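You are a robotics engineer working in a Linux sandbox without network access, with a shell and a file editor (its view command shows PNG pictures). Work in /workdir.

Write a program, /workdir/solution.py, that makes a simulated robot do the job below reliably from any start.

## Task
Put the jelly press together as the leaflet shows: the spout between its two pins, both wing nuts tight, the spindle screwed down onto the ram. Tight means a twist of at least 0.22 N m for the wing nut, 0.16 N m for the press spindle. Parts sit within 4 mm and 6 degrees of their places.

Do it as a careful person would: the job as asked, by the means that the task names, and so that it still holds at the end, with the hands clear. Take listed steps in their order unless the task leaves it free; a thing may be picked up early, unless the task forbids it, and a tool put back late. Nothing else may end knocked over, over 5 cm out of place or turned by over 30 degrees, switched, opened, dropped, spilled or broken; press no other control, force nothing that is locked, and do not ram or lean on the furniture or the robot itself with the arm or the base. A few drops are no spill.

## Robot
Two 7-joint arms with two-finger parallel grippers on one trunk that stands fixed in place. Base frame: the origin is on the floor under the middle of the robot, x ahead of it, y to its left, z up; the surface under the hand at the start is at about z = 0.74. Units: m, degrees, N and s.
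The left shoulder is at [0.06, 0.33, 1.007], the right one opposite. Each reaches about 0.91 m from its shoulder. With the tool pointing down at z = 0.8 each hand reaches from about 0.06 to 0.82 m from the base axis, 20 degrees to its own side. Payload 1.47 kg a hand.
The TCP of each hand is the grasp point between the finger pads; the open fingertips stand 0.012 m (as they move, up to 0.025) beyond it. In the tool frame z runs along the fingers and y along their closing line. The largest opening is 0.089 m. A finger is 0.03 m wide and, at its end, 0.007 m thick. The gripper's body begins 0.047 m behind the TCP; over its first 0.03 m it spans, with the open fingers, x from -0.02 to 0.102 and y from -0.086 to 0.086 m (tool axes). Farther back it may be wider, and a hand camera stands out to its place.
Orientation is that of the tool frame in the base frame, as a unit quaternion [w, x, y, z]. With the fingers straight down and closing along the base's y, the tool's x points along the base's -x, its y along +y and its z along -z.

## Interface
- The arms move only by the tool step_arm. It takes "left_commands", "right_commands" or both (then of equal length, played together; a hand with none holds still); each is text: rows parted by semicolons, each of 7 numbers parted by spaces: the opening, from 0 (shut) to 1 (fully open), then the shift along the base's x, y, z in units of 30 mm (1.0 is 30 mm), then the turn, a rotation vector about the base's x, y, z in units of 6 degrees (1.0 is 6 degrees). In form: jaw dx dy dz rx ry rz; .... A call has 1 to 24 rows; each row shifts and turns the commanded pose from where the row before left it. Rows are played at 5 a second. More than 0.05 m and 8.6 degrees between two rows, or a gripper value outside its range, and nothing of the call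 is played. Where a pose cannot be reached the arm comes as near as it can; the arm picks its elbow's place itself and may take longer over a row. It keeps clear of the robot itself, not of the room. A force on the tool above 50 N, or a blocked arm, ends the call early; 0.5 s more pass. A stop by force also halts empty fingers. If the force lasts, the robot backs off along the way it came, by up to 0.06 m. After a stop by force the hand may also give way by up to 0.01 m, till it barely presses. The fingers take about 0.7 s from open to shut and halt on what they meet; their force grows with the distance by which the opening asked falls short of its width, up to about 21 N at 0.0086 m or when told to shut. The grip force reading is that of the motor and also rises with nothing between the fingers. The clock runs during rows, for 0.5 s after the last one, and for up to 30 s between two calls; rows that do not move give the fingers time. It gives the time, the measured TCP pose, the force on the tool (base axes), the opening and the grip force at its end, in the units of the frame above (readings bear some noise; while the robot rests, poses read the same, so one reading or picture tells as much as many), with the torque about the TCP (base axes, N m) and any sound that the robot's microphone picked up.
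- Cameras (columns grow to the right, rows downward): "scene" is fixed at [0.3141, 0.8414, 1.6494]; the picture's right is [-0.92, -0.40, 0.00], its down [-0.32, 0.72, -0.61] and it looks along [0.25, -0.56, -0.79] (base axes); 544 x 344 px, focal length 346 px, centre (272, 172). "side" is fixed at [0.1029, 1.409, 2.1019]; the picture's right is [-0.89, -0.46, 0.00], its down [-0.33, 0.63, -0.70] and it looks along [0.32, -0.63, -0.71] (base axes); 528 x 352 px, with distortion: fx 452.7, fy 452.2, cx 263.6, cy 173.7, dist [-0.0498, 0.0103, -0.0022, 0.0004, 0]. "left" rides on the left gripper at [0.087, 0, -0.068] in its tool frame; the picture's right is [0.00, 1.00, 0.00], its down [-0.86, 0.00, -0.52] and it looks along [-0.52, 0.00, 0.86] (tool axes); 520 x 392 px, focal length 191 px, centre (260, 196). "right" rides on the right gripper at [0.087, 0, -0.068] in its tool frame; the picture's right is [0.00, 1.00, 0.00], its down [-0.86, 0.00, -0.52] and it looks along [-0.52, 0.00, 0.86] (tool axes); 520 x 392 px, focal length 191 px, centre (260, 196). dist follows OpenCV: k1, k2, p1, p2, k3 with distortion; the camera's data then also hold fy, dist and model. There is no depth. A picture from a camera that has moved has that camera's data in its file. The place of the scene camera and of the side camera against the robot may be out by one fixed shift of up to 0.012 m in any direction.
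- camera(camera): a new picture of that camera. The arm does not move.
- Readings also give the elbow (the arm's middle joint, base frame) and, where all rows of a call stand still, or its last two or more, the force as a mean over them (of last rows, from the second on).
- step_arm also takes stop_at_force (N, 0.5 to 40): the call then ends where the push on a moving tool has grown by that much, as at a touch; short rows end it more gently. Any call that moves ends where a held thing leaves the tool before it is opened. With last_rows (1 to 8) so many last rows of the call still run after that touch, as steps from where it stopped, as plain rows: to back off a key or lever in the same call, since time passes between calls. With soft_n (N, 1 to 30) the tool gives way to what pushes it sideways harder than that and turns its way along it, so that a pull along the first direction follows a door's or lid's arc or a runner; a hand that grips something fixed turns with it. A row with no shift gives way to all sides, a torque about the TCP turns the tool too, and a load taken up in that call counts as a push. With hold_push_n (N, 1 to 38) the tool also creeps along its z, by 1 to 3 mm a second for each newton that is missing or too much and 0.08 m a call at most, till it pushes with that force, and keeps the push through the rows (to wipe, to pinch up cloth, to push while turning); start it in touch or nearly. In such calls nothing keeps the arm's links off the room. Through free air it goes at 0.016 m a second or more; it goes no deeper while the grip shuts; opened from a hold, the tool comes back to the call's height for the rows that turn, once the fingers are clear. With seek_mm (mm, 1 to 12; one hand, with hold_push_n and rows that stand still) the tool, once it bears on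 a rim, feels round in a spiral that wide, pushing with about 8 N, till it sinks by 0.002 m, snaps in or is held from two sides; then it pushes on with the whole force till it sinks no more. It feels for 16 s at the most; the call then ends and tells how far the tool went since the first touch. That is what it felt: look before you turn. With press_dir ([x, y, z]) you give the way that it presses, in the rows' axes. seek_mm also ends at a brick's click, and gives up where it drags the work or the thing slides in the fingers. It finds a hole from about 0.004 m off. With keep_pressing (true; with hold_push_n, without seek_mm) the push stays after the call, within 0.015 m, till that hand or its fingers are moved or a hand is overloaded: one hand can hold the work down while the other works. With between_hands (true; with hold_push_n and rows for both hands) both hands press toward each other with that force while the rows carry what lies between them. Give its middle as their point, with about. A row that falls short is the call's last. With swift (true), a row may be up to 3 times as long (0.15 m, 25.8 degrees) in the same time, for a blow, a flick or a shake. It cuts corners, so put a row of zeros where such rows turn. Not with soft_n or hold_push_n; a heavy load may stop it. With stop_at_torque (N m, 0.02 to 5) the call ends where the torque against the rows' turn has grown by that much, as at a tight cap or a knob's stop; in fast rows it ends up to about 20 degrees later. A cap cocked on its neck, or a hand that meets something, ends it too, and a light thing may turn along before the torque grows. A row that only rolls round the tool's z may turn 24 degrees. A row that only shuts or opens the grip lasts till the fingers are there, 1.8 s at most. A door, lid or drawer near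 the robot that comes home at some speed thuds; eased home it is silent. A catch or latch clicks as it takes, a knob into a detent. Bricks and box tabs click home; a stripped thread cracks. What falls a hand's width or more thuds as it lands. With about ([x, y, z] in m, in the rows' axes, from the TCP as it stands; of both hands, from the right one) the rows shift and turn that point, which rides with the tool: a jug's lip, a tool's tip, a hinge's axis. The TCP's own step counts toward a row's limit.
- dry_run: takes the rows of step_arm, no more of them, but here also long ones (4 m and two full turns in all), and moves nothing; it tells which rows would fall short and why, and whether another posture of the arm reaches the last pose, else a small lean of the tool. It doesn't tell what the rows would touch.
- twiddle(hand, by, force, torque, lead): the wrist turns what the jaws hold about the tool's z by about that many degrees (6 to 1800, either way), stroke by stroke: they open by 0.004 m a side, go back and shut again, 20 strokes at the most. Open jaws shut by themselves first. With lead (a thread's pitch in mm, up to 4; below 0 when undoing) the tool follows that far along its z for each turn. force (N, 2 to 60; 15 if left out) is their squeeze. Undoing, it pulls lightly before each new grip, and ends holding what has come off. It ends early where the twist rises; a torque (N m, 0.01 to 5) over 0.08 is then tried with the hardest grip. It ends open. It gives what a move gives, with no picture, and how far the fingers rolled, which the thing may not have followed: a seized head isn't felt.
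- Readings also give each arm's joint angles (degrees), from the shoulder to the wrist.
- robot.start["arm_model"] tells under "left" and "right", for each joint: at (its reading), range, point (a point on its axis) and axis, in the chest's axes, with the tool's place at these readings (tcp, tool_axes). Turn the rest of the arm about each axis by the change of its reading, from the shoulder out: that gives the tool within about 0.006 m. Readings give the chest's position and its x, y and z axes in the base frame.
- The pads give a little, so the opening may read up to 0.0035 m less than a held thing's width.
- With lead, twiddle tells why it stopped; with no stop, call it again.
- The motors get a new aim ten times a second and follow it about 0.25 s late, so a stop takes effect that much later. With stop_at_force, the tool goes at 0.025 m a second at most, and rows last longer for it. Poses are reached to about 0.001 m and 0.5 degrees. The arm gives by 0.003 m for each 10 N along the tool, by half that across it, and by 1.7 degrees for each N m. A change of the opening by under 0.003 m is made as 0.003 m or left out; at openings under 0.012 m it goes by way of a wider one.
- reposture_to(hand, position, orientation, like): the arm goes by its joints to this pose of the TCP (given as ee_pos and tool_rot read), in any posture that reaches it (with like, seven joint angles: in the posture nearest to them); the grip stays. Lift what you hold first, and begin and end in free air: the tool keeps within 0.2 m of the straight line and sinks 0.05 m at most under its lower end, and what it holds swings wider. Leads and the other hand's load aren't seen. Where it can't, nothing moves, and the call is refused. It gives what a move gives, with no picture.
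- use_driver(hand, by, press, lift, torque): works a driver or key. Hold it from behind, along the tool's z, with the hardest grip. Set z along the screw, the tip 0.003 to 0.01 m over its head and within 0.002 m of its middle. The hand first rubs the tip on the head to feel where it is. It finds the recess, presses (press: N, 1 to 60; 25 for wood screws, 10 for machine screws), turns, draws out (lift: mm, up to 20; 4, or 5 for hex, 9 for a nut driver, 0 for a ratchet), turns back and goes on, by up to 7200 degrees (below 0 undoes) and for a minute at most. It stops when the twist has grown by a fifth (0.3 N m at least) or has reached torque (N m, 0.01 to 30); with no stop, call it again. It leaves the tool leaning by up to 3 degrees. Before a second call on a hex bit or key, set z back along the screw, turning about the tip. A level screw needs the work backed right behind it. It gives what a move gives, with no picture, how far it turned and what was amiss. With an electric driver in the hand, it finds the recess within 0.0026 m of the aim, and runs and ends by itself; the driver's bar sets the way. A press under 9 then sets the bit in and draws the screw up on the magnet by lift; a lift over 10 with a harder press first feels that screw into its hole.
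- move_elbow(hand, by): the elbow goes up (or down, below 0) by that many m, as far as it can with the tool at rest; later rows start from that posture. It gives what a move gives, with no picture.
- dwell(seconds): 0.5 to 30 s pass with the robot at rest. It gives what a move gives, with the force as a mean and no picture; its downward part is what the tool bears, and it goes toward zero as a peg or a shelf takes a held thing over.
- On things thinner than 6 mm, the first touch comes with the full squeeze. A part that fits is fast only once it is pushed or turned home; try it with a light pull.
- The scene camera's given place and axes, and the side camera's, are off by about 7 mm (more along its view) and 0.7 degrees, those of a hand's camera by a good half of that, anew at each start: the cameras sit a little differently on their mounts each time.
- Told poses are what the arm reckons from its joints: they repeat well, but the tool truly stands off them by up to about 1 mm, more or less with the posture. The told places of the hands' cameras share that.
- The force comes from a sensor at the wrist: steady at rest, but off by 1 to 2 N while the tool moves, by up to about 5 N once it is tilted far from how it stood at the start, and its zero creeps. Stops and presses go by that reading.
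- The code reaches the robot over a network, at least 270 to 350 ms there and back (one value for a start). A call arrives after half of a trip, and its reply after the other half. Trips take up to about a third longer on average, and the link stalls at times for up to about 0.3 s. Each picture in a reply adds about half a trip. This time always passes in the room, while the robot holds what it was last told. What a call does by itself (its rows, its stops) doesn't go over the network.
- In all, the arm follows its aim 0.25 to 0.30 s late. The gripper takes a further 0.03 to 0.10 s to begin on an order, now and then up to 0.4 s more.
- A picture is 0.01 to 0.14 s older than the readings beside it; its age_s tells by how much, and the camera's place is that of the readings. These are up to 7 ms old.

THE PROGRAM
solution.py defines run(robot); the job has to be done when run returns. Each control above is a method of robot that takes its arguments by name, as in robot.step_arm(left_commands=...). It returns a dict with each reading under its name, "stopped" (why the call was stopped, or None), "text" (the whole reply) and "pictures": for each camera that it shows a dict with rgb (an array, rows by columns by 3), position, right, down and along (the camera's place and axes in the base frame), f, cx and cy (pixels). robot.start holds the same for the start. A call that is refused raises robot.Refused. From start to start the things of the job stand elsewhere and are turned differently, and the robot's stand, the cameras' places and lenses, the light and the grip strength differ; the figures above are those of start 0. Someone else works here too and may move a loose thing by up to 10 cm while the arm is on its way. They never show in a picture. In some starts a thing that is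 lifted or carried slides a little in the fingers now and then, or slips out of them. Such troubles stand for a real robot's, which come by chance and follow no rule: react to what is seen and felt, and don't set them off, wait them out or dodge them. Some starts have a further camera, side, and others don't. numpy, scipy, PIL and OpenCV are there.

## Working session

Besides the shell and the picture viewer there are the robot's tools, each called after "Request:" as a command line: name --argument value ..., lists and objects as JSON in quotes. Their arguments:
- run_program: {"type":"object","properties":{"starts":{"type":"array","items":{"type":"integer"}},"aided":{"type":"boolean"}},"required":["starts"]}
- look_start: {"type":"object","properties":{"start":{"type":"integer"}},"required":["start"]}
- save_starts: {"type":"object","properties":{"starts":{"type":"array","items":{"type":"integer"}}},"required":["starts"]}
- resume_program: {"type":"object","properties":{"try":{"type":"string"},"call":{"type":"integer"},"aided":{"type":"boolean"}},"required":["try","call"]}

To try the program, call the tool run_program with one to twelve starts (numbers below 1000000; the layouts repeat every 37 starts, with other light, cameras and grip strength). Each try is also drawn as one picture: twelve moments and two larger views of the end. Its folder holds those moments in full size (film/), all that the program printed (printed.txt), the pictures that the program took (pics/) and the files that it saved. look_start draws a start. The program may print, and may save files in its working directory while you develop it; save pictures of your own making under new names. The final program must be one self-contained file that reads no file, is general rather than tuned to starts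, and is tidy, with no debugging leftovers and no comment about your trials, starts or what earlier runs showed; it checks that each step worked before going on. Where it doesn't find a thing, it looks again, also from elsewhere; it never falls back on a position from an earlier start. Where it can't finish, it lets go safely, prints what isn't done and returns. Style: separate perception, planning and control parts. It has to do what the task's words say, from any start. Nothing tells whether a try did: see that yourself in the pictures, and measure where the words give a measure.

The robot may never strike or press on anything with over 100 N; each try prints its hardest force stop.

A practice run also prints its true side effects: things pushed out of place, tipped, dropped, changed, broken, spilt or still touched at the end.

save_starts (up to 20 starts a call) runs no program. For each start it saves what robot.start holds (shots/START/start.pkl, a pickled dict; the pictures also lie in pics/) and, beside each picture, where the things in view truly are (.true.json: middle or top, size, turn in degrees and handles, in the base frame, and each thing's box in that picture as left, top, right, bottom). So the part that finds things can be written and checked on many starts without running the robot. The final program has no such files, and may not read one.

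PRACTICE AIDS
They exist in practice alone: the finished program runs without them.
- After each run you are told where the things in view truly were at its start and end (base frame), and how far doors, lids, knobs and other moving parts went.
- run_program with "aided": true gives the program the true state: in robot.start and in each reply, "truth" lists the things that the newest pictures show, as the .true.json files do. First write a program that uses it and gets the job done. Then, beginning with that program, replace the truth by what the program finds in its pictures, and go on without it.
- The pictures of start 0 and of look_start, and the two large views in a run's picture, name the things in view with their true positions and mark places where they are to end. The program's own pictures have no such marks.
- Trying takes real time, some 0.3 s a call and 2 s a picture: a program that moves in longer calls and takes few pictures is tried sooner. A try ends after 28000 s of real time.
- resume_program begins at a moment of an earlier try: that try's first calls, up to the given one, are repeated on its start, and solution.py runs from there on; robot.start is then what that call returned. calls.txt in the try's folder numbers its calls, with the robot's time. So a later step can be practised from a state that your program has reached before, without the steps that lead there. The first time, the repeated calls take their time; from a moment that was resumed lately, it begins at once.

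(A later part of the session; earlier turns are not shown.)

```bash
cd /workdir; cat src/j_job.py
```

```text
# =============================================================================================
# The job
# =============================================================================================

ORDER = ("stand", "pan", "ring", "stave", "hoop", "ram", "yoke", "washer", "nut", "spindle")
PATIENCE = 14             # moves and setbacks allowed for getting one part in


class Job(Hands):
    """Works through the leaflet, part by part."""

    def work(self, start):
        """Do the job, and tell what is left undone."""
        try:
            self.begin(start)
            self.assemble()
        except Trouble as trouble:
            print("Stopped:", trouble)
            note("TROUBLE", trouble)
        self.clear_away()
        return self.undone()

    def undone(self):
        return [kind for kind in ORDER if len(self.world.fitted(kind)) < KINDS[kind].count]

    def begin(self, start):
        views = [View(start["pictures"][hand], arm.lens, arm.opening)
                 for hand, arm in self.arms.items()]
        for arm in self.arms.values():
            arm.move(raised(arm.tool, max(SURVEY_HEIGHT - arm.tool[2, 3], 0)))
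        self.world.chart(self.survey(views), [arm.lens for arm in self.arms.values()])

    def assemble(self):
        tries, most = 0, 0
        while self.undone():
            count = sum(thing.fitted for thing in self.world.things)
            tries, most = (tries + 1) * (count <= most), max(count, most)
            kind = self.undone()[0]
            checkpoint(self, kind)
            if tries > PATIENCE:
                raise Trouble(f"the {kind} can't be got into its place")
            try:
                self.advance(kind)
            except Setback as setback:
                print("Setback:", setback)
                note("LOST", setback)
                self.recover(*setback.things)

    def clear_away(self):
        for arm in self.arms.values():
            self.put_back(arm)
        for arm in self.arms.values():
            with contextlib.suppress(Setback):
                self.park(arm)

    def advance(self, kind):
        """Make one move that brings a part of a kind into its place, or nearer to it."""
        if not self.world.loose(kind) and not self.seek(kind):
            raise Trouble(f"the {kind} is not to be found")
        for thing in self.world.loose(kind):
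            seat = seat_under(self.world, thing)
            if seat:
                return self.make_fast(thing, seat)
        plan = self.plan(kind)
        if not plan:
            raise Setback(f"there is no way to move the {kind}", *self.world.loose(kind))
        return self.transfer(*plan)

    def transfer(self, take, seat):
        """Move a part, and see how it has come to rest."""
        thing, tumbled = take.thing, lying(take.thing)
        arm = self.take(take)
        self.put(arm, seat)
        if seat.twist:
            thing.pose = place(*origin(thing.pose)[:2], seat.pose[2, 3], yaw_of(thing.pose))
        elif seat.base:
            thing.pose = seat.pose
            confirmed = self.world.confirm(thing, arm.look(), LOOSE * 0.2)
            note("SEATED", thing.kind, confirmed, carry(inverse(seat.pose), origin(thing.pose)) / MM, turn_vector(inverse(seat.pose) @ thing.pose) / DEG)
            if not (confirmed and seat_under(self.world, thing)):
                raise Setback(f"the {thing.kind} does not look seated", thing)
        else:
            note("RELAY to", origin(seat.pose), tilt_of(seat.pose) / DEG)
            thing.pose = set_down(thing)
            if tumbled:
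                self.seek(thing.kind, thing)

    def make_fast(self, thing, seat):
        """Finish a part that sits in its seat."""
        x, y, z = origin(thing.pose)
        thing.pose = place(x, y, z if seat.twist else seat.pose[2, 3], yaw_of(thing.pose))
        if seat.twist:
            self.tighten(thing, seat)
        elif thing.kind in ("stave", "washer"):
            thing.pose = seat.pose
        thing.fitted = True

    def plan(self, kind):
        """The next move for a part of a kind; or None."""
        loose, goal = self.world.loose(kind), origin(self.planner.next_seat(kind)[0].pose)
        chains = sorted(self.chains.values(), key=lambda chain: norm(chain.shoulder - goal))
        for most_lean in np.radians([58] if kind == "spindle" else [3, 22]):
            plan = self.choose(self.planner.direct(loose, most_lean))
            for chain, thing in itertools.product(chains, loose):
                plan = plan or self.plan_relay(thing, most_lean, chain)
            if plan:
                return plan
        return next(filter(None, (self.choose(self.planner.detours(t)) for t in loose)), None)

    def plan_relay(self, thing, most_lean, chain):
        """A move to a place on the table from which the part is sure to go on; or None."""
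        pose, shunned = thing.pose, []
        for _ in range(4):
            plan = self.choose(self.planner.relays(thing, most_lean, chain, shunned))
            if not plan:
                return None
            thing.pose = set_down(thing.moved(plan[1].pose))
            onward, thing.pose = self.choose(self.planner.direct([thing], most_lean)), pose
            if onward:
                return plan
            shunned.append(plan[1].pose)
        return None

    def recover(self, *doubted):
        """Free the hands, and find out afresh where the things in doubt are."""
        doubted = [arm.held for arm in self.arms.values()] + list(doubted)
        for arm in self.arms.values():
            self.put_back(arm)
        for thing in doubted:
            if thing in self.world.things:
                if not thing.fitted:
                    thing.pose = raised(thing.pose, -max(hovering(thing, self.world.things), 0))
                self.seek(thing.kind, thing)

    def seek(self, kind, doubted=None):
        """Look for a part that is missing or in doubt; tell whether it was found."""
        doubted = [doubted] if doubted else []
        known = len(self.world.every(kind)) - len(doubted)
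        points = [thing.middle for thing in doubted] or self.world.homes(kind)
        for views, region, kinds in self.lookouts(kind, points):
            self.world.take_stock(views, region, kinds, doubted)
            if len(self.world.every(kind)) > known:
                return True
        return False

    def lookouts(self, kind, points):
        """Pictures, their region and the kinds that they may show: near points, then all over."""
        def close_up(point):
            stops = views_round(self.chains, self.planner.room(), point, 0.09, 4)
            return self.tour(stops), grown(point[:2], 0.14), [kind]

        def overviews():
            for x, y, _ in points:
                stops = views_round(self.chains, self.planner.room(), (x, y, TABLE), 0.24, 3)
                yield self.tour(stops), grown((x, y), 0.22)
            views = self.tour((hand, parking(chain)) for hand, chain in self.chains.items())
            yield self.survey(views), grown(self.world.outline, 0.02)

        if kind in SMALL:
            yield from map(close_up, points)
        for views, region in overviews():
            yield views, region, []
            if kind in SMALL:
                glimpses = search(kind, views, self.world.known(kind), region, 3)
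                yield from (close_up(thing.middle) for thing, _ in glimpses[:4])


def run(robot):
    undone = Job(robot).work(robot.start)
    print("Not done: " + ", ".join(undone) if undone else "The press is put together.")
```

```bash
cd /workdir; cat src/i_hands.py src/h_arm.py
```

```text
# =============================================================================================
# Control: looking, taking and putting
# =============================================================================================


# Offsets to try when a part doesn't go in, in units of its clearance.
FEELERS = [np.zeros(2)] + [radius * heading(angle * DEG)[:2] for radius, angles in (
    (1, (90, 270, 0, 180)), (1.5, (45, 135, 225, 315)), (2, (0, 180, 90, 270)),
    (2.5, (30, 150, 210, 330)), (3, (0, 180, 90, 270, 60, 120, 240, 300))) for angle in angles]


class Hands:
    """Both arms, at work among the things of a world."""

    def __init__(self, robot):
        self.world = World()
        self.arms = {hand: Arm(robot, hand) for hand in HANDS}
        self.chains = {hand: arm.chain for hand, arm in self.arms.items()}
        self.planner = Planner(self.world, self.chains)
        self.parked = set()

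    def room(self, arm, *without):
        return self.planner.room(arm.held, *without, balls=arm.chain.balls(arm.joints)[:7])

    def route(self, arm, goal):
        return find_route(arm.chain, arm.joints, arm.tool, goal, self.room(arm),
                          max(arm.opening, arm.jaw), arm.load)

    def go(self, arm, goal, stay_above=False):
        route = self.route(arm, goal)
        if route is None:
            raise Setback(f"the {arm.hand} hand finds no clear way")
        arm.travel(route.across + route.down * (not stay_above))

    def relax(self, arm):
        """Undo the roll that the upper arm has gathered, with the hand high and empty."""
        if abs(arm.joints[2]) > 35 * DEG and not arm.held:
            self.go(arm, arm.chain.pulled_in(raised(arm.tool, max(SURVEY_HEIGHT - arm.tool[2, 3], 0))))
            joints = arm.chain.elbow_up(arm.tool)
            if joints is not None:
                arm.reposture(joints)
                note("relaxed", arm.hand, np.degrees(arm.joints).round())

    def park(self, arm):
        if arm.hand not in self.parked:
            self.relax(arm)
            self.go(arm, parking(arm.chain))
            self.relax(arm)
            self.parked.add(arm.hand)

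    def use(self, hand):
        """One arm, with the other out of its way."""
        for other in self.arms.values():
            if other.hand != hand:
                self.park(other)
        self.parked.discard(hand)
        return self.arms[hand]

    def tour(self, stops):
        """Pictures from some hands and poses, in a handy order."""
        def detour(stop):
            hand, tool = stop
            return 9 * (hand in self.parked) + np.dot(apart(self.arms[hand].tool, tool), (1, 0.2))

        views, stops = [], list(stops)
        while stops:
            hand, tool = stops.pop(np.argmin([detour(stop) for stop in stops]))
            arm = self.use(hand)
            self.relax(arm)
            arm.jaw = arm.jaw if arm.held else WIDEST
            route = self.route(arm, tool)
            if route:
                arm.travel(route.across + route.down)
                views.append(arm.look())
        return views

    def survey(self, views):
        """Pictures that, with the given ones, show all of the table that is within reach."""
        for count in (6, 9):
            outline = self.world.outline = table_outline(views)
            if outline is None:
                raise Trouble("the table is not in sight")
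            cells = grid(outline.min(0), outline.max(0), 0.04)
            near = np.min([norm(cells - chain.shoulder) for chain in self.chains.values()], 0) < 0.97
            cells = cells[near & (depth_inside(outline, cells) > 0)]
            views = views + self.tour(next_views(self.chains, views, cells, outline, count, 0.012))
        self.world.outline = table_outline(views)
        return views

    def look(self, arm):
        """A picture, against which the pose of a held part is checked."""
        view = arm.look()
        if arm.held:
            self.world.check_in_hand(arm.held, view)
            arm.hold(arm.held)
        return view

    def choose(self, transfers):
        """The first of some transfers for which the arm finds its way; or None."""
        for arm in self.arms.values():
            self.relax(arm)
        for take, seat in itertools.islice(transfers, 12):
            arm, tool = self.arms[take.hand], take.thing.pose @ take.grip.closing
            load = Load(take.thing.shape, inverse(take.grip.pose))
            room = self.room(arm, take.thing)
            there = find_route(arm.chain, arm.joints, arm.tool, tool, room, take.opening)
            goal = raised(seat.pose, seat.entry + 4 * MM) @ take.grip.pose
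            if there and find_route(arm.chain, there.joints, tool, goal, room, take.grip.width, load):
                return take, seat
            note("no route for", take.hand, take.thing.kind, "there" if not there else "on", origin(tool), yaw_and_lean(tool)[0] / DEG, lean_of(tool) / DEG)
        return None

    def take(self, take):
        """Pick a thing up and lift it clear of what it rested on."""
        arm, thing, grip = self.use(take.hand), take.thing, take.grip
        note("TAKE", take.hand, thing.kind, thing.middle, "tilt", round(tilt_of(thing.pose) / DEG), "lean", round(lean_of(thing.pose @ grip.closing) / DEG), "width", grip.width, "opening", take.opening)
        arm.jaw = take.opening
        above = thing.cloud[:, 2].max() + 0.012 - lowest(thing.pose @ grip.closing, take.opening)
        for stay_above in (True, False):
            goal = arm.chain.pulled_in(raised(thing.pose @ grip.closing, above))
            self.go(arm, goal, stay_above)
            if not self.world.confirm(thing, self.look(arm), FLAT if lying(thing) else freedom(thing)):
                raise Setback(f"the {thing.kind} is not where it was", thing)
        goal, arm.source = thing.pose @ grip.closing, thing.pose
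        arm.move(arm.chain.pulled_in(raised(goal, above - 0.004)))
        if not arm.move(goal, 0.005, stop_at_force=6) or apart(arm.tool, goal)[0] < 2.5 * MM:
            arm.set_jaw(0)
            if max(0.55 * grip.width - 3 * MM, 0.8 * MM) < arm.opening < grip.width + 2.5 * MM:
                centring = carry(inverse(arm.tool), origin(goal))[1]
                thing.pose = goal @ shift(y=-centring) @ inverse(grip.pose)
                arm.hold(thing)
                if not arm.move(arm.chain.pulled_in(raised(arm.tool, 0.03)), 0.005, stop_at_force=15):
                    self.look(arm)
                    return arm
                arm.move(goal, 0.005, stop_at_force=20)
                arm.hold(None)
            arm.set_jaw(take.opening)
        arm.move(arm.chain.pulled_in(raised(arm.tool, above)), 0.008)
        raise Setback(f"the {thing.kind} was not gripped well", thing)

    def aim(self, arm, seat, height):
        """The tool's pose at which its load stands at a height over a seat."""
        return raised(seat.pose, height) @ inverse(arm.load.pose)

    def sight(self, arm, seat):
        """Fit the load and the seat's base to one picture."""
        view = self.look(arm)
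        focus = origin(seat.pose) if arm.held.kind in SMALL else None
        if seat.base and not self.world.confirm(seat.base, view, focus=focus):
            raise Setback(f"the {seat.base.kind} is not where it was", seat.base)
        note("   off", carry(inverse(seat.pose), origin(arm.held.pose)) / MM, turn_vector(inverse(seat.pose) @ arm.held.pose) / DEG)

    def hover(self, arm, seat):
        """Bring the load to just over the place where it may first touch its seat."""
        self.go(arm, self.aim(arm, seat, seat.entry + 8 * MM), stay_above=True)
        self.sight(arm, seat)
        for height in (20 * MM, 4 * MM):
            for _ in range(3):
                goal = self.aim(arm, seat, seat.entry + height)
                rise = max(arm.tool[2, 3] - goal[2, 3], 0)
                arm.move(arm.chain.pulled_in(raised(goal, rise)))
                if not arm.move(arm.chain.pulled_in(goal), 0.005, stop_at_force=4):
                    break
                arm.nudge(Z * 15 * MM)
                self.sight(arm, seat)
            else:
                raise Setback(f"something is in the way of the {arm.held.kind}", seat.base)
            self.sight(arm, seat)
        arm.move(self.aim(arm, seat, seat.entry + 4 * MM), stop_at_force=4)

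    def put(self, arm, seat):
        """Bring the load onto a seat and let it go."""
        self.hover(arm, seat)
        if not (self.start_thread if seat.twist else self.feel_in)(arm, seat):
            raise Setback(f"the {arm.held.kind} does not go in", seat.base)
        self.let_go(arm)

    def feel_in(self, arm, seat):
        """Lower the load, feeling for the way in with light touches; tell whether it went in."""
        def height():
            return arm.held.pose[2, 3] - seat.pose[2, 3] - seat.release

        over = self.aim(arm, seat, seat.entry + 3 * MM)
        beyond = 0 if seat.base and seat.release else seat.release + 4 * MM
        for offset in FEELERS:
            if any(offset):
                arm.nudge(Z * 2.5 * MM)
                arm.move(raised(over, arm.tool[2, 3] - over[2, 3]) @ shift(*offset * 0.7 * MM))
            arm.nudge(-Z * (height() + beyond), 0.0015, stop_at_force=4)
            note("LEFT", height() / MM)
            if seat.entry == seat.release or height() < (seat.entry - seat.release) / 2:
                return True
        return False

    def start_thread(self, arm, seat):
        """Set the load on its thread and turn it; tell whether it then stands a light pull."""
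        down = (-Z).tolist()
        for _ in range(3):
            arm.nudge(-Z * 14 * MM, 0.001, stop_at_force=3)
            note("LEFT", (arm.held.pose[2, 3] - seat.pose[2, 3]) / MM)
            if arm.held.pose[2, 3] > seat.pose[2, 3]:
                arm.rows([STILL] * 3, hold_push_n=6, seek_mm=4, press_dir=down)
            arm.nudge(np.r_[0, 0, 0, -Z * seat.twist], hold_push_n=4, press_dir=down,
                      about=(origin(arm.held.pose) - origin(arm.tool)).tolist())
            height = arm.tool[2, 3]
            arm.nudge(Z * 6 * MM, 0.001, stop_at_force=7)
            if arm.tool[2, 3] < height + 1.5 * MM:
                return True
            self.hover(arm, seat)
        return False

    def tighten(self, thing, seat):
        """Turn a threaded part, stroke by stroke, till it is home and takes its twist."""
        thread, tight = THREADS[thing.kind], False

        def stance(chain, wrist):
            point = carry(thing.pose, thread.height * Z)
            return driving_pose(chain, point, azimuth(point - chain.shoulder) + np.pi + wrist)

        def left():
            return thing.pose[2, 3] - seat.pose[2, 3] + thread.travel

        arm = self.use(min(HANDS, key=lambda hand: norm(thing.middle - self.chains[hand].shoulder)))
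        wrist = yaw_of(thing.pose) - azimuth(thing.middle - arm.chain.shoulder)
        period = 2 * np.pi / KINDS[thing.kind].symmetry
        wrist = thread.stroke / 2 - (thread.stroke / 2 - wrist + 25 * DEG) % period + 25 * DEG
        if stance(arm.chain, wrist) is None:
            raise Trouble(f"the {thing.kind} is out of reach")
        self.relax(arm)
        arm.jaw = thread.back
        self.go(arm, raised(stance(arm.chain, wrist), 0.022))
        while left() > -2 * thread.pitch:
            if arm.move(stance(arm.chain, wrist), 0.005, stop_at_force=8):
                break
            arm.set_jaw(thread.drive)
            tight = self.stroke(arm, -thread.stroke / 2, thread.twist)
            turned = wrist - arm.chain.wrist_angle(arm.tool) - thread.play
            thing.pose = thing.pose @ place(0, 0, -thread.pitch * turned / (2 * np.pi), -turned)
            arm.set_jaw(thread.back)
            if tight or turned < 30 * DEG:
                break
            wrist = thread.stroke / 2
            arm.roll(-thread.stroke)
        arm.move(arm.chain.pulled_in(raised(arm.tool, 0.035)), 0.008)
        note("TIGHT", thing.kind, tight, left() / MM)
        if not tight or left() > 0.3 * thread.travel:
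            raise Setback(f"the {thing.kind} is not tight", thing)

    def stroke(self, arm, end, twist):
        """Roll on to a wrist angle, slowly once it gets stiff; tell whether the twist is held."""
        def left():
            return arm.chain.wrist_angle(arm.tool) - end

        if not arm.roll(left(), 12 * DEG, stop_at_torque=0.12) and arm.torque[2] < twist:
            return False
        for _ in range(int(left() / (4 * DEG)) + 1):
            arm.roll(4 * DEG, 2 * DEG)
            note("twist", arm.torque[2], arm.opening / MM, arm.chain.wrist_angle(arm.tool) / DEG)
            if all(arm.torque[2] > twist and not arm.rows([STILL]) for _ in range(3)):
                return True
        return False

    def put_back(self, arm):
        """Put a load back where it came from, or else down on what is under it."""
        with contextlib.suppress(Setback):
            if arm.held:
                self.put(arm, Seat(None, arm.source, 25 * MM))
        with contextlib.suppress(Setback):
            if arm.held:
                depth = lowest(arm.tool, arm.opening, arm.load) - TABLE + 4 * MM
                arm.nudge(-Z * depth, 0.005, stop_at_force=4)
                self.let_go(arm)

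    def let_go(self, arm):
        thing = arm.held
        arm.hold(None)
        arm.set_jaw(max(arm.opening + 9 * MM, 0.013))
        above = thing.cloud[:, 2].max() + 0.01 - lowest(arm.tool, arm.opening)
        arm.move(arm.chain.pulled_in(raised(arm.tool, max(above, 0.01))), 0.008)


# =============================================================================================
# Control: one arm's motions and touches
# =============================================================================================


class Trouble(Exception):
    """The job can't go on; the text says why."""


class Setback(Trouble):
    """A step did not work out; the things that it names need a fresh look."""

    def __init__(self, text, *things):
        super().__init__(text)
        self.things = things


def read_pose(reply, hand):
    w, *axis = unit(reply[hand + "_tool_rot"])
    angle = wrap(2 * np.arctan2(norm(axis), w))
    return shift(*reply[hand + "_ee_pos"]) @ turn(unit(axis) * angle)


def step_between(start, end):
    return np.r_[origin(end) - origin(start), turn_vector(end @ inverse(start))]


STILL = np.zeros(6)


class Arm:
    """One arm with its gripper and camera."""

    def __init__(self, robot, hand):
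        self.robot, self.hand = robot, hand
        chest = shift(*robot.start["chest position"])
        chest[:3, :3] = np.array(robot.start["chest axes"]).T
        self.chain = Chain(robot.start["arm_model"][hand], chest)
        self.lens, self.held, self.load, self.source = Lens(), None, None, None
        self.bias = np.zeros(3)
        self.read(robot.start)
        self.jaw = self.opening

    def read(self, reply):
        self.reply = reply
        self.stand_at(shift(*self.bias) @ read_pose(reply, self.hand))
        self.joints = np.radians(reply[self.hand + "_joint angles"])
        self.opening = reply[self.hand + "_grip_width"]
        self.force = np.array(reply[self.hand + "_contact_force"])
        self.torque = np.array(reply[self.hand + "_ft_torque"])

    def stand_at(self, tool):
        self.tool = tool
        if self.held:
            self.held.pose = tool @ self.load.pose

    def hold(self, thing):
        """Take it that a thing, or nothing, now rides with the tool."""
        self.held = thing
        self.load = thing and Load(thing.shape, inverse(self.tool) @ thing.pose)

    def rows(self, steps, **options):
        """Play steps, each a shift and a rotation vector; tell why they were stopped, if so."""
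        text = "; ".join(" ".join(f"{value:.4f}" for value in (
            np.clip(self.jaw / WIDEST, 0, 1), *step[:3] / 0.03, *step[3:] / (6 * DEG)))
            for step in np.reshape(steps, (-1, 6)))
        self.read(self.robot.step_arm(**{self.hand + "_commands": text}, **options))
        stopped, thing = self.reply["stopped"], self.held
        if thing and (self.opening < 0.8 * MM or "left the tool" in str(stopped)):
            self.hold(None)
            raise Setback(f"the {thing.kind} slipped out of the fingers", thing)
        return stopped

    def travel(self, poses):
        """Go through poses in free air."""
        while poses:
            chunk, poses = [self.tool] + poses[:22], poses[22:]
            steps = [step_between(a, b) for a, b in zip(chunk, chunk[1:])]
            stopped = self.rows(steps + [STILL] * (not poses))
            distance, angle = apart(self.tool, chunk[-1])
            if stopped or distance > 0.008 or angle > 3 * DEG:
                raise Setback(f"the {self.hand} arm did not arrive ({stopped or 'fell short'})")

    def nudge(self, step, pace=0.02, **options):
        """Shift and turn by a step, in rows no longer than the pace, and come to rest."""
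        step = np.r_[step, STILL][:6]
        count = int(np.clip(np.ceil(max(norm(step[:3]) / pace, norm(step[3:]) / (4 * DEG))), 1, 22))
        return self.rows([step / count] * count + [STILL] * 2, **options)

    def move(self, goal, pace=0.02, **options):
        return self.nudge(step_between(self.tool, goal), pace, **options)

    def roll(self, angle, pace=22 * DEG, **options):
        """Turn about the tool's own axis; above 0 is the way in which a screw goes in."""
        count = int(np.ceil(abs(angle) / pace))
        return self.rows([np.r_[0, 0, 0, self.tool[:3, 2] * angle / count]] * count + [STILL] * 3,
                         **options)

    def reposture(self, joints):
        """Go by the joints to another posture with the same pose of the tool."""
        try:
            self.read(self.robot.reposture_to(
                hand=self.hand, position=self.reply[self.hand + "_ee_pos"],
                orientation=self.reply[self.hand + "_tool_rot"], like=np.degrees(joints).tolist()))
        except self.robot.Refused:
            self.read(self.robot.move_elbow(hand=self.hand, by=0.2))

    def set_jaw(self, opening):
        self.jaw = opening
        self.rows([STILL] * 3)

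    def look(self):
        """A picture; from here on the tool's pose is reckoned as its camera tells it."""
        picture = self.robot.camera(camera=self.hand)["pictures"][self.hand]
        view = View(picture, self.lens, self.opening)
        self.bias = self.bias + origin(view.tool) - origin(self.tool)
        self.stand_at(view.tool)
        return view
```

```bash
cd /workdir; cat src/a_geometry.py src/b_parts.py
```

```text
"""Assemble the jelly press in the order of its leaflet.

The file has five parts: geometry (poses and part models), perception (finding the parts in
pictures), planning (reach, clearance, choice of grips), control (arm motions and touches) and
the job itself. Lengths are in metres and angles in radians unless a name says otherwise.
"""
import contextlib
import copy
import heapq
import itertools
from collections import namedtuple
from functools import cached_property, lru_cache

import cv2
import numpy as np
from scipy import ndimage, sparse
from scipy.linalg import block_diag
from scipy.spatial import ConvexHull, cKDTree

# =============================================================================================
# Geometry
# =============================================================================================

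MM = 0.001
DEG = np.pi / 180
TABLE = 0.74
X, Y, Z = np.eye(3)
HANDS = ("left", "right")


def norm(v):
    return np.linalg.norm(v, axis=-1)


def unit(v):
    v = np.asarray(v, float)
    return v / np.maximum(norm(v), 1e-12)[..., None]


def wrap(angle, period=2 * np.pi):
    return (angle + period / 2) % period - period / 2


def heading(angle):
    return np.array([np.cos(angle), np.sin(angle), 0.0])


def azimuth(v):
    return np.arctan2(v[1], v[0])


def turn(vector):
    """The pose that turns by a rotation vector."""
    pose = np.eye(4)
    pose[:3, :3] = cv2.Rodrigues(np.asarray(vector, float))[0]
    return pose


def turn_vector(pose):
    r = pose[:3, :3]
    axis = np.array([r[2, 1] - r[1, 2], r[0, 2] - r[2, 0], r[1, 0] - r[0, 1]]) / 2
    sine, cosine = norm(axis), (np.trace(r) - 1) / 2
    if sine < 1e-3 and cosine < 0:
        return cv2.Rodrigues(np.ascontiguousarray(r))[0].ravel()
    return axis * (np.arctan2(sine, cosine) / sine if sine > 1e-9 else 1.0)


def shift(x=0.0, y=0.0, z=0.0):
    pose = np.eye(4)
    pose[:3, 3] = x, y, z
    return pose


def place(x, y, z, yaw=0.0):
    return shift(x, y, z) @ turn(Z * yaw)


def inverse(pose):
    out = np.eye(4)
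    out[:3, :3] = pose[:3, :3].T
    out[:3, 3] = -pose[:3, :3].T @ pose[:3, 3]
    return out


def carry(pose, points):
    return np.asarray(points) @ pose[:3, :3].T + pose[:3, 3]


def origin(pose):
    return pose[:3, 3]


def yaw_of(pose):
    return azimuth(pose[:3, 0])


def tilt_of(pose):
    return np.arccos(np.clip(pose[2, 2], -1, 1))


def turned_about(point, vector):
    """The motion that turns by a rotation vector about a point."""
    return shift(*point) @ turn(vector) @ shift(*-np.asarray(point))


def apart(first, second):
    """The distance and the angle between two poses."""
    return norm(origin(first) - origin(second)), norm(turn_vector(inverse(first) @ second))


def raised(pose, height):
    return shift(z=height) @ pose


def polygon(apothem, sides, first_side=0.0):
    angles = first_side + (np.arange(sides) - 0.5) * 2 * np.pi / sides
    return apothem / np.cos(np.pi / sides) * np.c_[np.cos(angles), np.sin(angles)]


def prism(outline, low, high):
    """Corners of an upright prism; this and the next three helpers take millimetres."""
    return MM * np.array([(x, y, z) for z in (low, high) for x, y in outline], float)


def box(xs, ys, zs):
    return MM * np.array(list(itertools.product(xs, ys, zs)), float)


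def lathe(*profile, sides=24, at=(0, 0)):
    """Corners of a round body given as (radius, height) pairs."""
    rim = polygon(2 / (1 + 1 / np.cos(np.pi / sides)), sides)
    return MM * np.array([(*(r * p + at), z) for r, z in profile for p in rim])


def wall(inner, outer, low, high):
    """The convex pieces of a wall between two closed outlines."""
    return [prism([inner[i - 1], inner[i], outer[i], outer[i - 1]], low, high)
            for i in range(len(inner))]


def repeated(solids, count):
    return [carry(turn(Z * 2 * np.pi * i / count), s) for i in range(count) for s in solids]


Edges = namedtuple("Edges", "points along first second sharp")
Faces = namedtuple("Faces", "points normals")


class Shape:
    """A rigid body made of convex solids, with points sampled on its edges and faces."""

    def __init__(self, solids, spacing=4 * MM):
        self.solids, self.spacing = solids, spacing
        self.corners = np.vstack(solids)
        self.low, self.high = self.corners.min(0), self.corners.max(0)
        self.middle = (self.low + self.high) / 2
        self.radius = norm(self.corners - self.middle).max()
        self.hulls = [ConvexHull(s) for s in solids]
        planes = [np.unique(h.equations.round(6), axis=0) for h in self.hulls]
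        self.planes = np.vstack(planes)
        self.first_plane = np.cumsum([0] + [len(p) for p in planes[:-1]])

    @cached_property
    def edges(self):
        rows = []
        for hull in self.hulls:
            for i, neighbours in enumerate(hull.neighbors):
                for j in neighbours[neighbours > i]:
                    first, second = hull.equations[[i, j], :3]
                    if first @ second > 0.9995:
                        continue
                    a, b = hull.points[np.intersect1d(hull.simplices[i], hull.simplices[j])]
                    count = max(1, round(norm(b - a) / self.spacing))
                    rows += [(a + (b - a) * (k + 0.5) / count, unit(b - a), first, second)
                             for k in range(count)]
        points, along, first, second = np.array(rows).transpose(1, 0, 2)
        around = [np.cos(a) * unit(first + second) + np.sin(a) * unit(first - second)
                  for a in np.linspace(0.1, 6.4, 12, endpoint=False)]
        buried = sum(self.distance(points + 0.3 * MM * way) < 0 for way in around)
        own = sum((np.sum(way * first, 1) < 0) & (np.sum(way * second, 1) < 0) for way in around)
        real = (buried <= own) | (buried < 5) | ((buried > 7) & (buried < 11))
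        sharp = np.sum(first * second, 1) < 0.78
        return Edges(*(column[real] for column in (points, along, first, second, sharp)))

    @cached_property
    def faces(self):
        corners = np.vstack([h.points[h.simplices] for h in self.hulls])
        normals = np.vstack([h.equations[:, :3] for h in self.hulls])
        area = norm(np.cross(corners[:, 1] - corners[:, 0], corners[:, 2] - corners[:, 0])) / 2
        count = int(area.sum() / (1.25 * self.spacing) ** 2) + 1
        face = np.searchsorted(np.cumsum(area), (np.arange(count) + 0.5) * area.sum() / count)
        chance = np.random.default_rng(0)
        points = np.einsum("ni,nij->nj", chance.dirichlet(np.ones(3), count), corners[face])
        outer = chance.permutation(
            np.flatnonzero(self.distance(points + 0.3 * MM * normals[face]) > 0))
        return Faces(points[outer], normals[face][outer])

    @cached_property
    def cloud(self):
        return np.vstack([self.faces.points, self.edges.points, self.corners])

    def distance(self, points):
        """A lower bound of each point's distance from the body; negative inside it."""
        heights = points @ self.planes[:, :3].T + self.planes[:, 3]
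        return np.maximum.reduceat(heights, self.first_plane, axis=1).min(1)

    def gap(self, points, enough):
        """The least distance of any of the points, or enough if all are farther."""
        near = points[np.all((points > self.low - enough) & (points < self.high + enough), 1)]
        return min(enough, self.distance(near).min()) if len(near) else enough

    def entry(self, starts, ends, grow=-0.3 * MM):
        """The share of each way, from start to end, after which it enters the body; else 1."""
        planes = self.planes.astype(np.float32)
        start = (starts @ planes[:, :3].T + planes[:, 3] - grow).astype(np.float32)
        rate = (ends - starts).astype(np.float32) @ planes[:, :3].T
        crossing = -start / np.where(np.abs(rate) < 1e-9, 1e-9, rate)
        enter = np.maximum.reduceat(np.where(rate <= -1e-9, crossing, 0), self.first_plane, axis=1)
        leave = np.minimum.reduceat(np.where(rate > -1e-9, crossing, 1), self.first_plane, axis=1)
        return np.where(np.maximum(enter, 0) < np.minimum(leave, 1), enter, 1).min(1).clip(0)

    def outline(self, eye):
        """Indices of the edge points that show as lines from the eye."""
        edges = self.edges
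        sight = eye - edges.points
        first, second = (np.sum(n * sight, 1) > 0 for n in (edges.first, edges.second))
        index = np.flatnonzero((first != second) | (first & edges.sharp))
        return index[self.entry(eye, edges.points[index]) == 1]


# Part models. Each has its origin in the middle of its foot, and z up as it is assembled.

POST = 112 * MM           # from the stand's middle to each post, along its x
PLATE = 32 * MM           # height of the stand's plate
POST_TOP = 160 * MM       # height of the shoulders that bear the yoke
STUD_TOP = 190 * MM
SOCKET = 56 * MM          # from the ring's middle to each socket's middle
NINTH = 40 * DEG


def bored(inner, outer, low, high, at=(0, 0), sides=12):
    return wall(polygon(inner, sides) + at, polygon(outer, sides) + at, low, high)


def stand_solids():
    ear = [(x, y * side) for x, y in ((90, 24), (122, 24), (132, 20), (136, 10))
           for side in (1, -1)]
    half = [prism(ear, 20, 32), lathe((7.5, 32), (7.5, 160), at=(112, 0), sides=16),
            lathe((3.8, 160), (3.8, 190), at=(112, 0), sides=12)]
    half += [lathe((3, 32), (3, 38.5), (1.2, 43), at=at, sides=10)
             for at in ((24.2, -95.4), (62.5, 74))]
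    return [lathe((104, 20), (104, 32), sides=40)] + half + [s * (-1, 1, 1) for s in half]


def pan_solids():
    def arc(radius):
        gap = np.arcsin(15.7 / radius)
        return radius * np.array([heading(a)[:2] for a in np.linspace(gap, 2 * np.pi - gap, 35)])

    spout = [np.vstack([box((86.6, 92), ys, (4, 19.6)), box((122,), ys, (4, 8))])
             for ys in ((15.7, 18.8), (-15.7, -18.8))]
    floor = [prism(arc(92.1), 0, 4), box((80, 122), (-18.8, 18.8), (0, 4))]
    boss = np.vstack([prism(polygon(43.3, 9), 4, 9), prism(polygon(40.3, 9), 12, 12)])
    return wall(arc(88), arc(92.1), 4, 19.4)[1:] + spout + floor + [boss]


def ring_solids():
    slope = np.tan(NINTH / 2)

    def band(inner, outer, height):
        return prism([(r, r * slope * side) for r in (inner, outer) for side in (1, -1)], 0, height)

    webs = [prism([(r, side * y) for r in (49.8, 62.2) for y in (15.75, r * slope)], 4, 18)
            for side in (1, -1)]
    return repeated([band(44, 49.8, 18), band(49.8, 62.2, 4), band(62.2, 68, 18)] + webs, 9)


def stave_solids():
    return [box((-15.3, 15.3), (-5.9, 5.9), (0, 77.3)),
            np.vstack([box((-13.5, 13.5), (-3, 3), (77.3, 93)),
                       box((-11.8, 11.8), (-1.3, 1.3), (95.4,))])]


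def yoke_solids():
    def edge(*xs):
        return [(x, np.interp(x, (20, 128), (17.4, 10.7))) for x in xs]

    def across(*xs):
        return prism([(x, y * side) for x, y in edge(*xs) for side in (1, -1)], 0, 16)

    half = [across(8, 20, 106), across(118, 127.5), box((-8, 8), (8, 17.4), (0, 16))]
    half += [prism([(x, y * side) for x, w in edge(106, 118) for y in (6, w)], 0, 16)
             for side in (1, -1)]
    return repeated(half + bored(4.9, 8.6, 0, 16, (112, 0)), 2) + bored(6, 13.3, 0, 22, sides=16)


def nut_solids():
    rings = ((3.7, 0), (3.7, 12.2), (9, 0), (7.2, 12.2))
    hub = [MM * np.array([(*polygon(r, 12)[j], z) for r, z in rings for j in (i - 1, i)])
           for i in range(12)]
    wing = [(r, y, z) for r, z in ((6.4, 2.2), (20.6, 9.2), (22.5, 20.8), (14.2, 22.2), (6, 11))
            for y in (-1.7, 1.7)]
    return hub + repeated([MM * np.array(wing)], 2)


def spindle_solids():
    lobe = [(0, 0), (18.3, -10.6), (25.9, -3.1), (25.9, 3.1), (18.3, 10.6)]
    return [lathe((5.8, 0), (5.8, 60), sides=12)] + repeated([prism(lobe, 60, 74.6)], 6)


def rack_solids():
    xs = (-70, -57, -43, -7, 7, 43, 57, 70)
    ys = (-75, -62.6, -29.4, -16.6, 16.6, 29.4, 62.6, 75)
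    bars = [box(xs[i:i + 2], (-75, 75), (0, 22)) for i in (0, 2, 4, 6)]
    webs = [box(xs[i:i + 2], ys[j:j + 2], (0, 22)) for i in (1, 3, 5) for j in (0, 2, 4, 6)]
    return bars + webs + [box((-69, 69), (-74, 74), (0, 8))]


def board_solids():
    block = [box((70, 88.5), (-25, 25), (8, 35)), box((101.5, 120), (-25, 25), (8, 35)),
             box((88.5, 101.5), (6.5, 25), (8, 35)), box((88.5, 101.5), (-25, -6.5), (8, 35)),
             box((88.5, 101.5), (-6.5, 6.5), (8, 11))]
    return block + [box((-125, 125), (-35.8, 35.8), (0, 8)), box((-4.7, 59.7), (-3.7, 3.7), (8, 16))]


SHAPES = {
    "stand": Shape(stand_solids()),
    "pan": Shape(pan_solids()),
    "ring": Shape(ring_solids(), 3 * MM),
    "stave": Shape(stave_solids(), 2.5 * MM),
    "hoop": Shape(wall(polygon(60, 9), polygon(64.3, 9), 0, 15.8), 3 * MM),
    "ram": Shape([lathe((47.5, 0), (47.5, 15.2), sides=32), lathe((15.6, 15.2), (15.6, 95.8))]),
    "yoke": Shape(yoke_solids(), 3 * MM),
    "washer": Shape(bored(4, 10.9, 0, 3.6, sides=16), 1.5 * MM),
    "nut": Shape(nut_solids(), 1.5 * MM),
    "spindle": Shape(spindle_solids(), 2.5 * MM),
    "rack": Shape(rack_solids()),
    "board": Shape(board_solids()),
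}

# The gripper, in the tool frame.

WIDEST = 0.089
DOWN = np.diag([-1.0, 1.0, -1.0, 1.0])


def finger_length(opening):
    """How far the fingertips stand beyond the TCP."""
    return np.sqrt(0.055 ** 2 - (opening / 2 - 0.009) ** 2) - 0.0299


@lru_cache(maxsize=None)
def gripper_shape(millimetres):
    pad, tip = millimetres / 2, finger_length(millimetres * MM) / MM
    finger = [box((-15, 15), (pad, pad + 7), (tip - 8, tip)),
              box((-15, 15), (pad, pad + 12.5), (tip - 46, tip - 7)),
              MM * np.array([(x, pad + y, tip - z) for x in (-14, 14) for y, z in
                             ((4, 40), (13, 40), (26, 52), (42, 60), (42, 70), (4, 66))]),
              MM * np.array([(x, y, z) for x in (-14, 14) for y, z in
                             ((pad + 3, tip - 46), (12, -76), (50, -85), (pad + 42, tip - 68))])]
    body = [np.vstack([box((-22, 27), (-52, 52), (-46,)), box((-26, 32), (-54, 54), (-66,))]),
            np.vstack([box((-26, 32), (-54, 54), (-66,)), box((-38, 38), (-54, 54), (-150,))]),
            lathe((41, -250), (41, -150), sides=12), box((-59, -30), (-17, 17), (-124, -79)),
            box((72, 110), (-16, 16), (-101, -63)),
            np.vstack([box((30, 40), (-9, 9), (-135, -105)), box((80,), (-9, 9), (-100, -75))])]
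    return Shape(finger + [s * (1, -1, 1) for s in finger] + body)


def gripper(opening):
    return gripper_shape(round(opening / MM))


def open_fingertips():
    """The ends of the open fingers, as closely as they show in a picture."""
    pad, tip = WIDEST / 2 / MM + 0.3, finger_length(WIDEST) / MM
    finger = np.vstack([box((-14.7, 14.7), (pad, pad + thickness), (tip - back,))
                        for back, thickness in ((1.3, 7), (40, 9.2))])
    return Shape([finger, finger * (1, -1, 1)], 2 * MM)


def tool_pose(point, yaw, lean=np.zeros(3)):
    """A tool that points down with its camera facing yaw, then leans by a rotation vector."""
    return shift(*point) @ turn(lean) @ turn(Z * yaw) @ DOWN


def yaw_and_lean(tool):
    axis = np.cross(-Z, tool[:3, 2])
    lean = unit(axis) * np.arctan2(norm(axis), -tool[2, 2])
    return azimuth(-(turn(-lean) @ tool)[:3, 0]), lean


def lean_of(tools):
    return np.arccos(np.clip(-tools[..., 2, 2], -1, 1))
```

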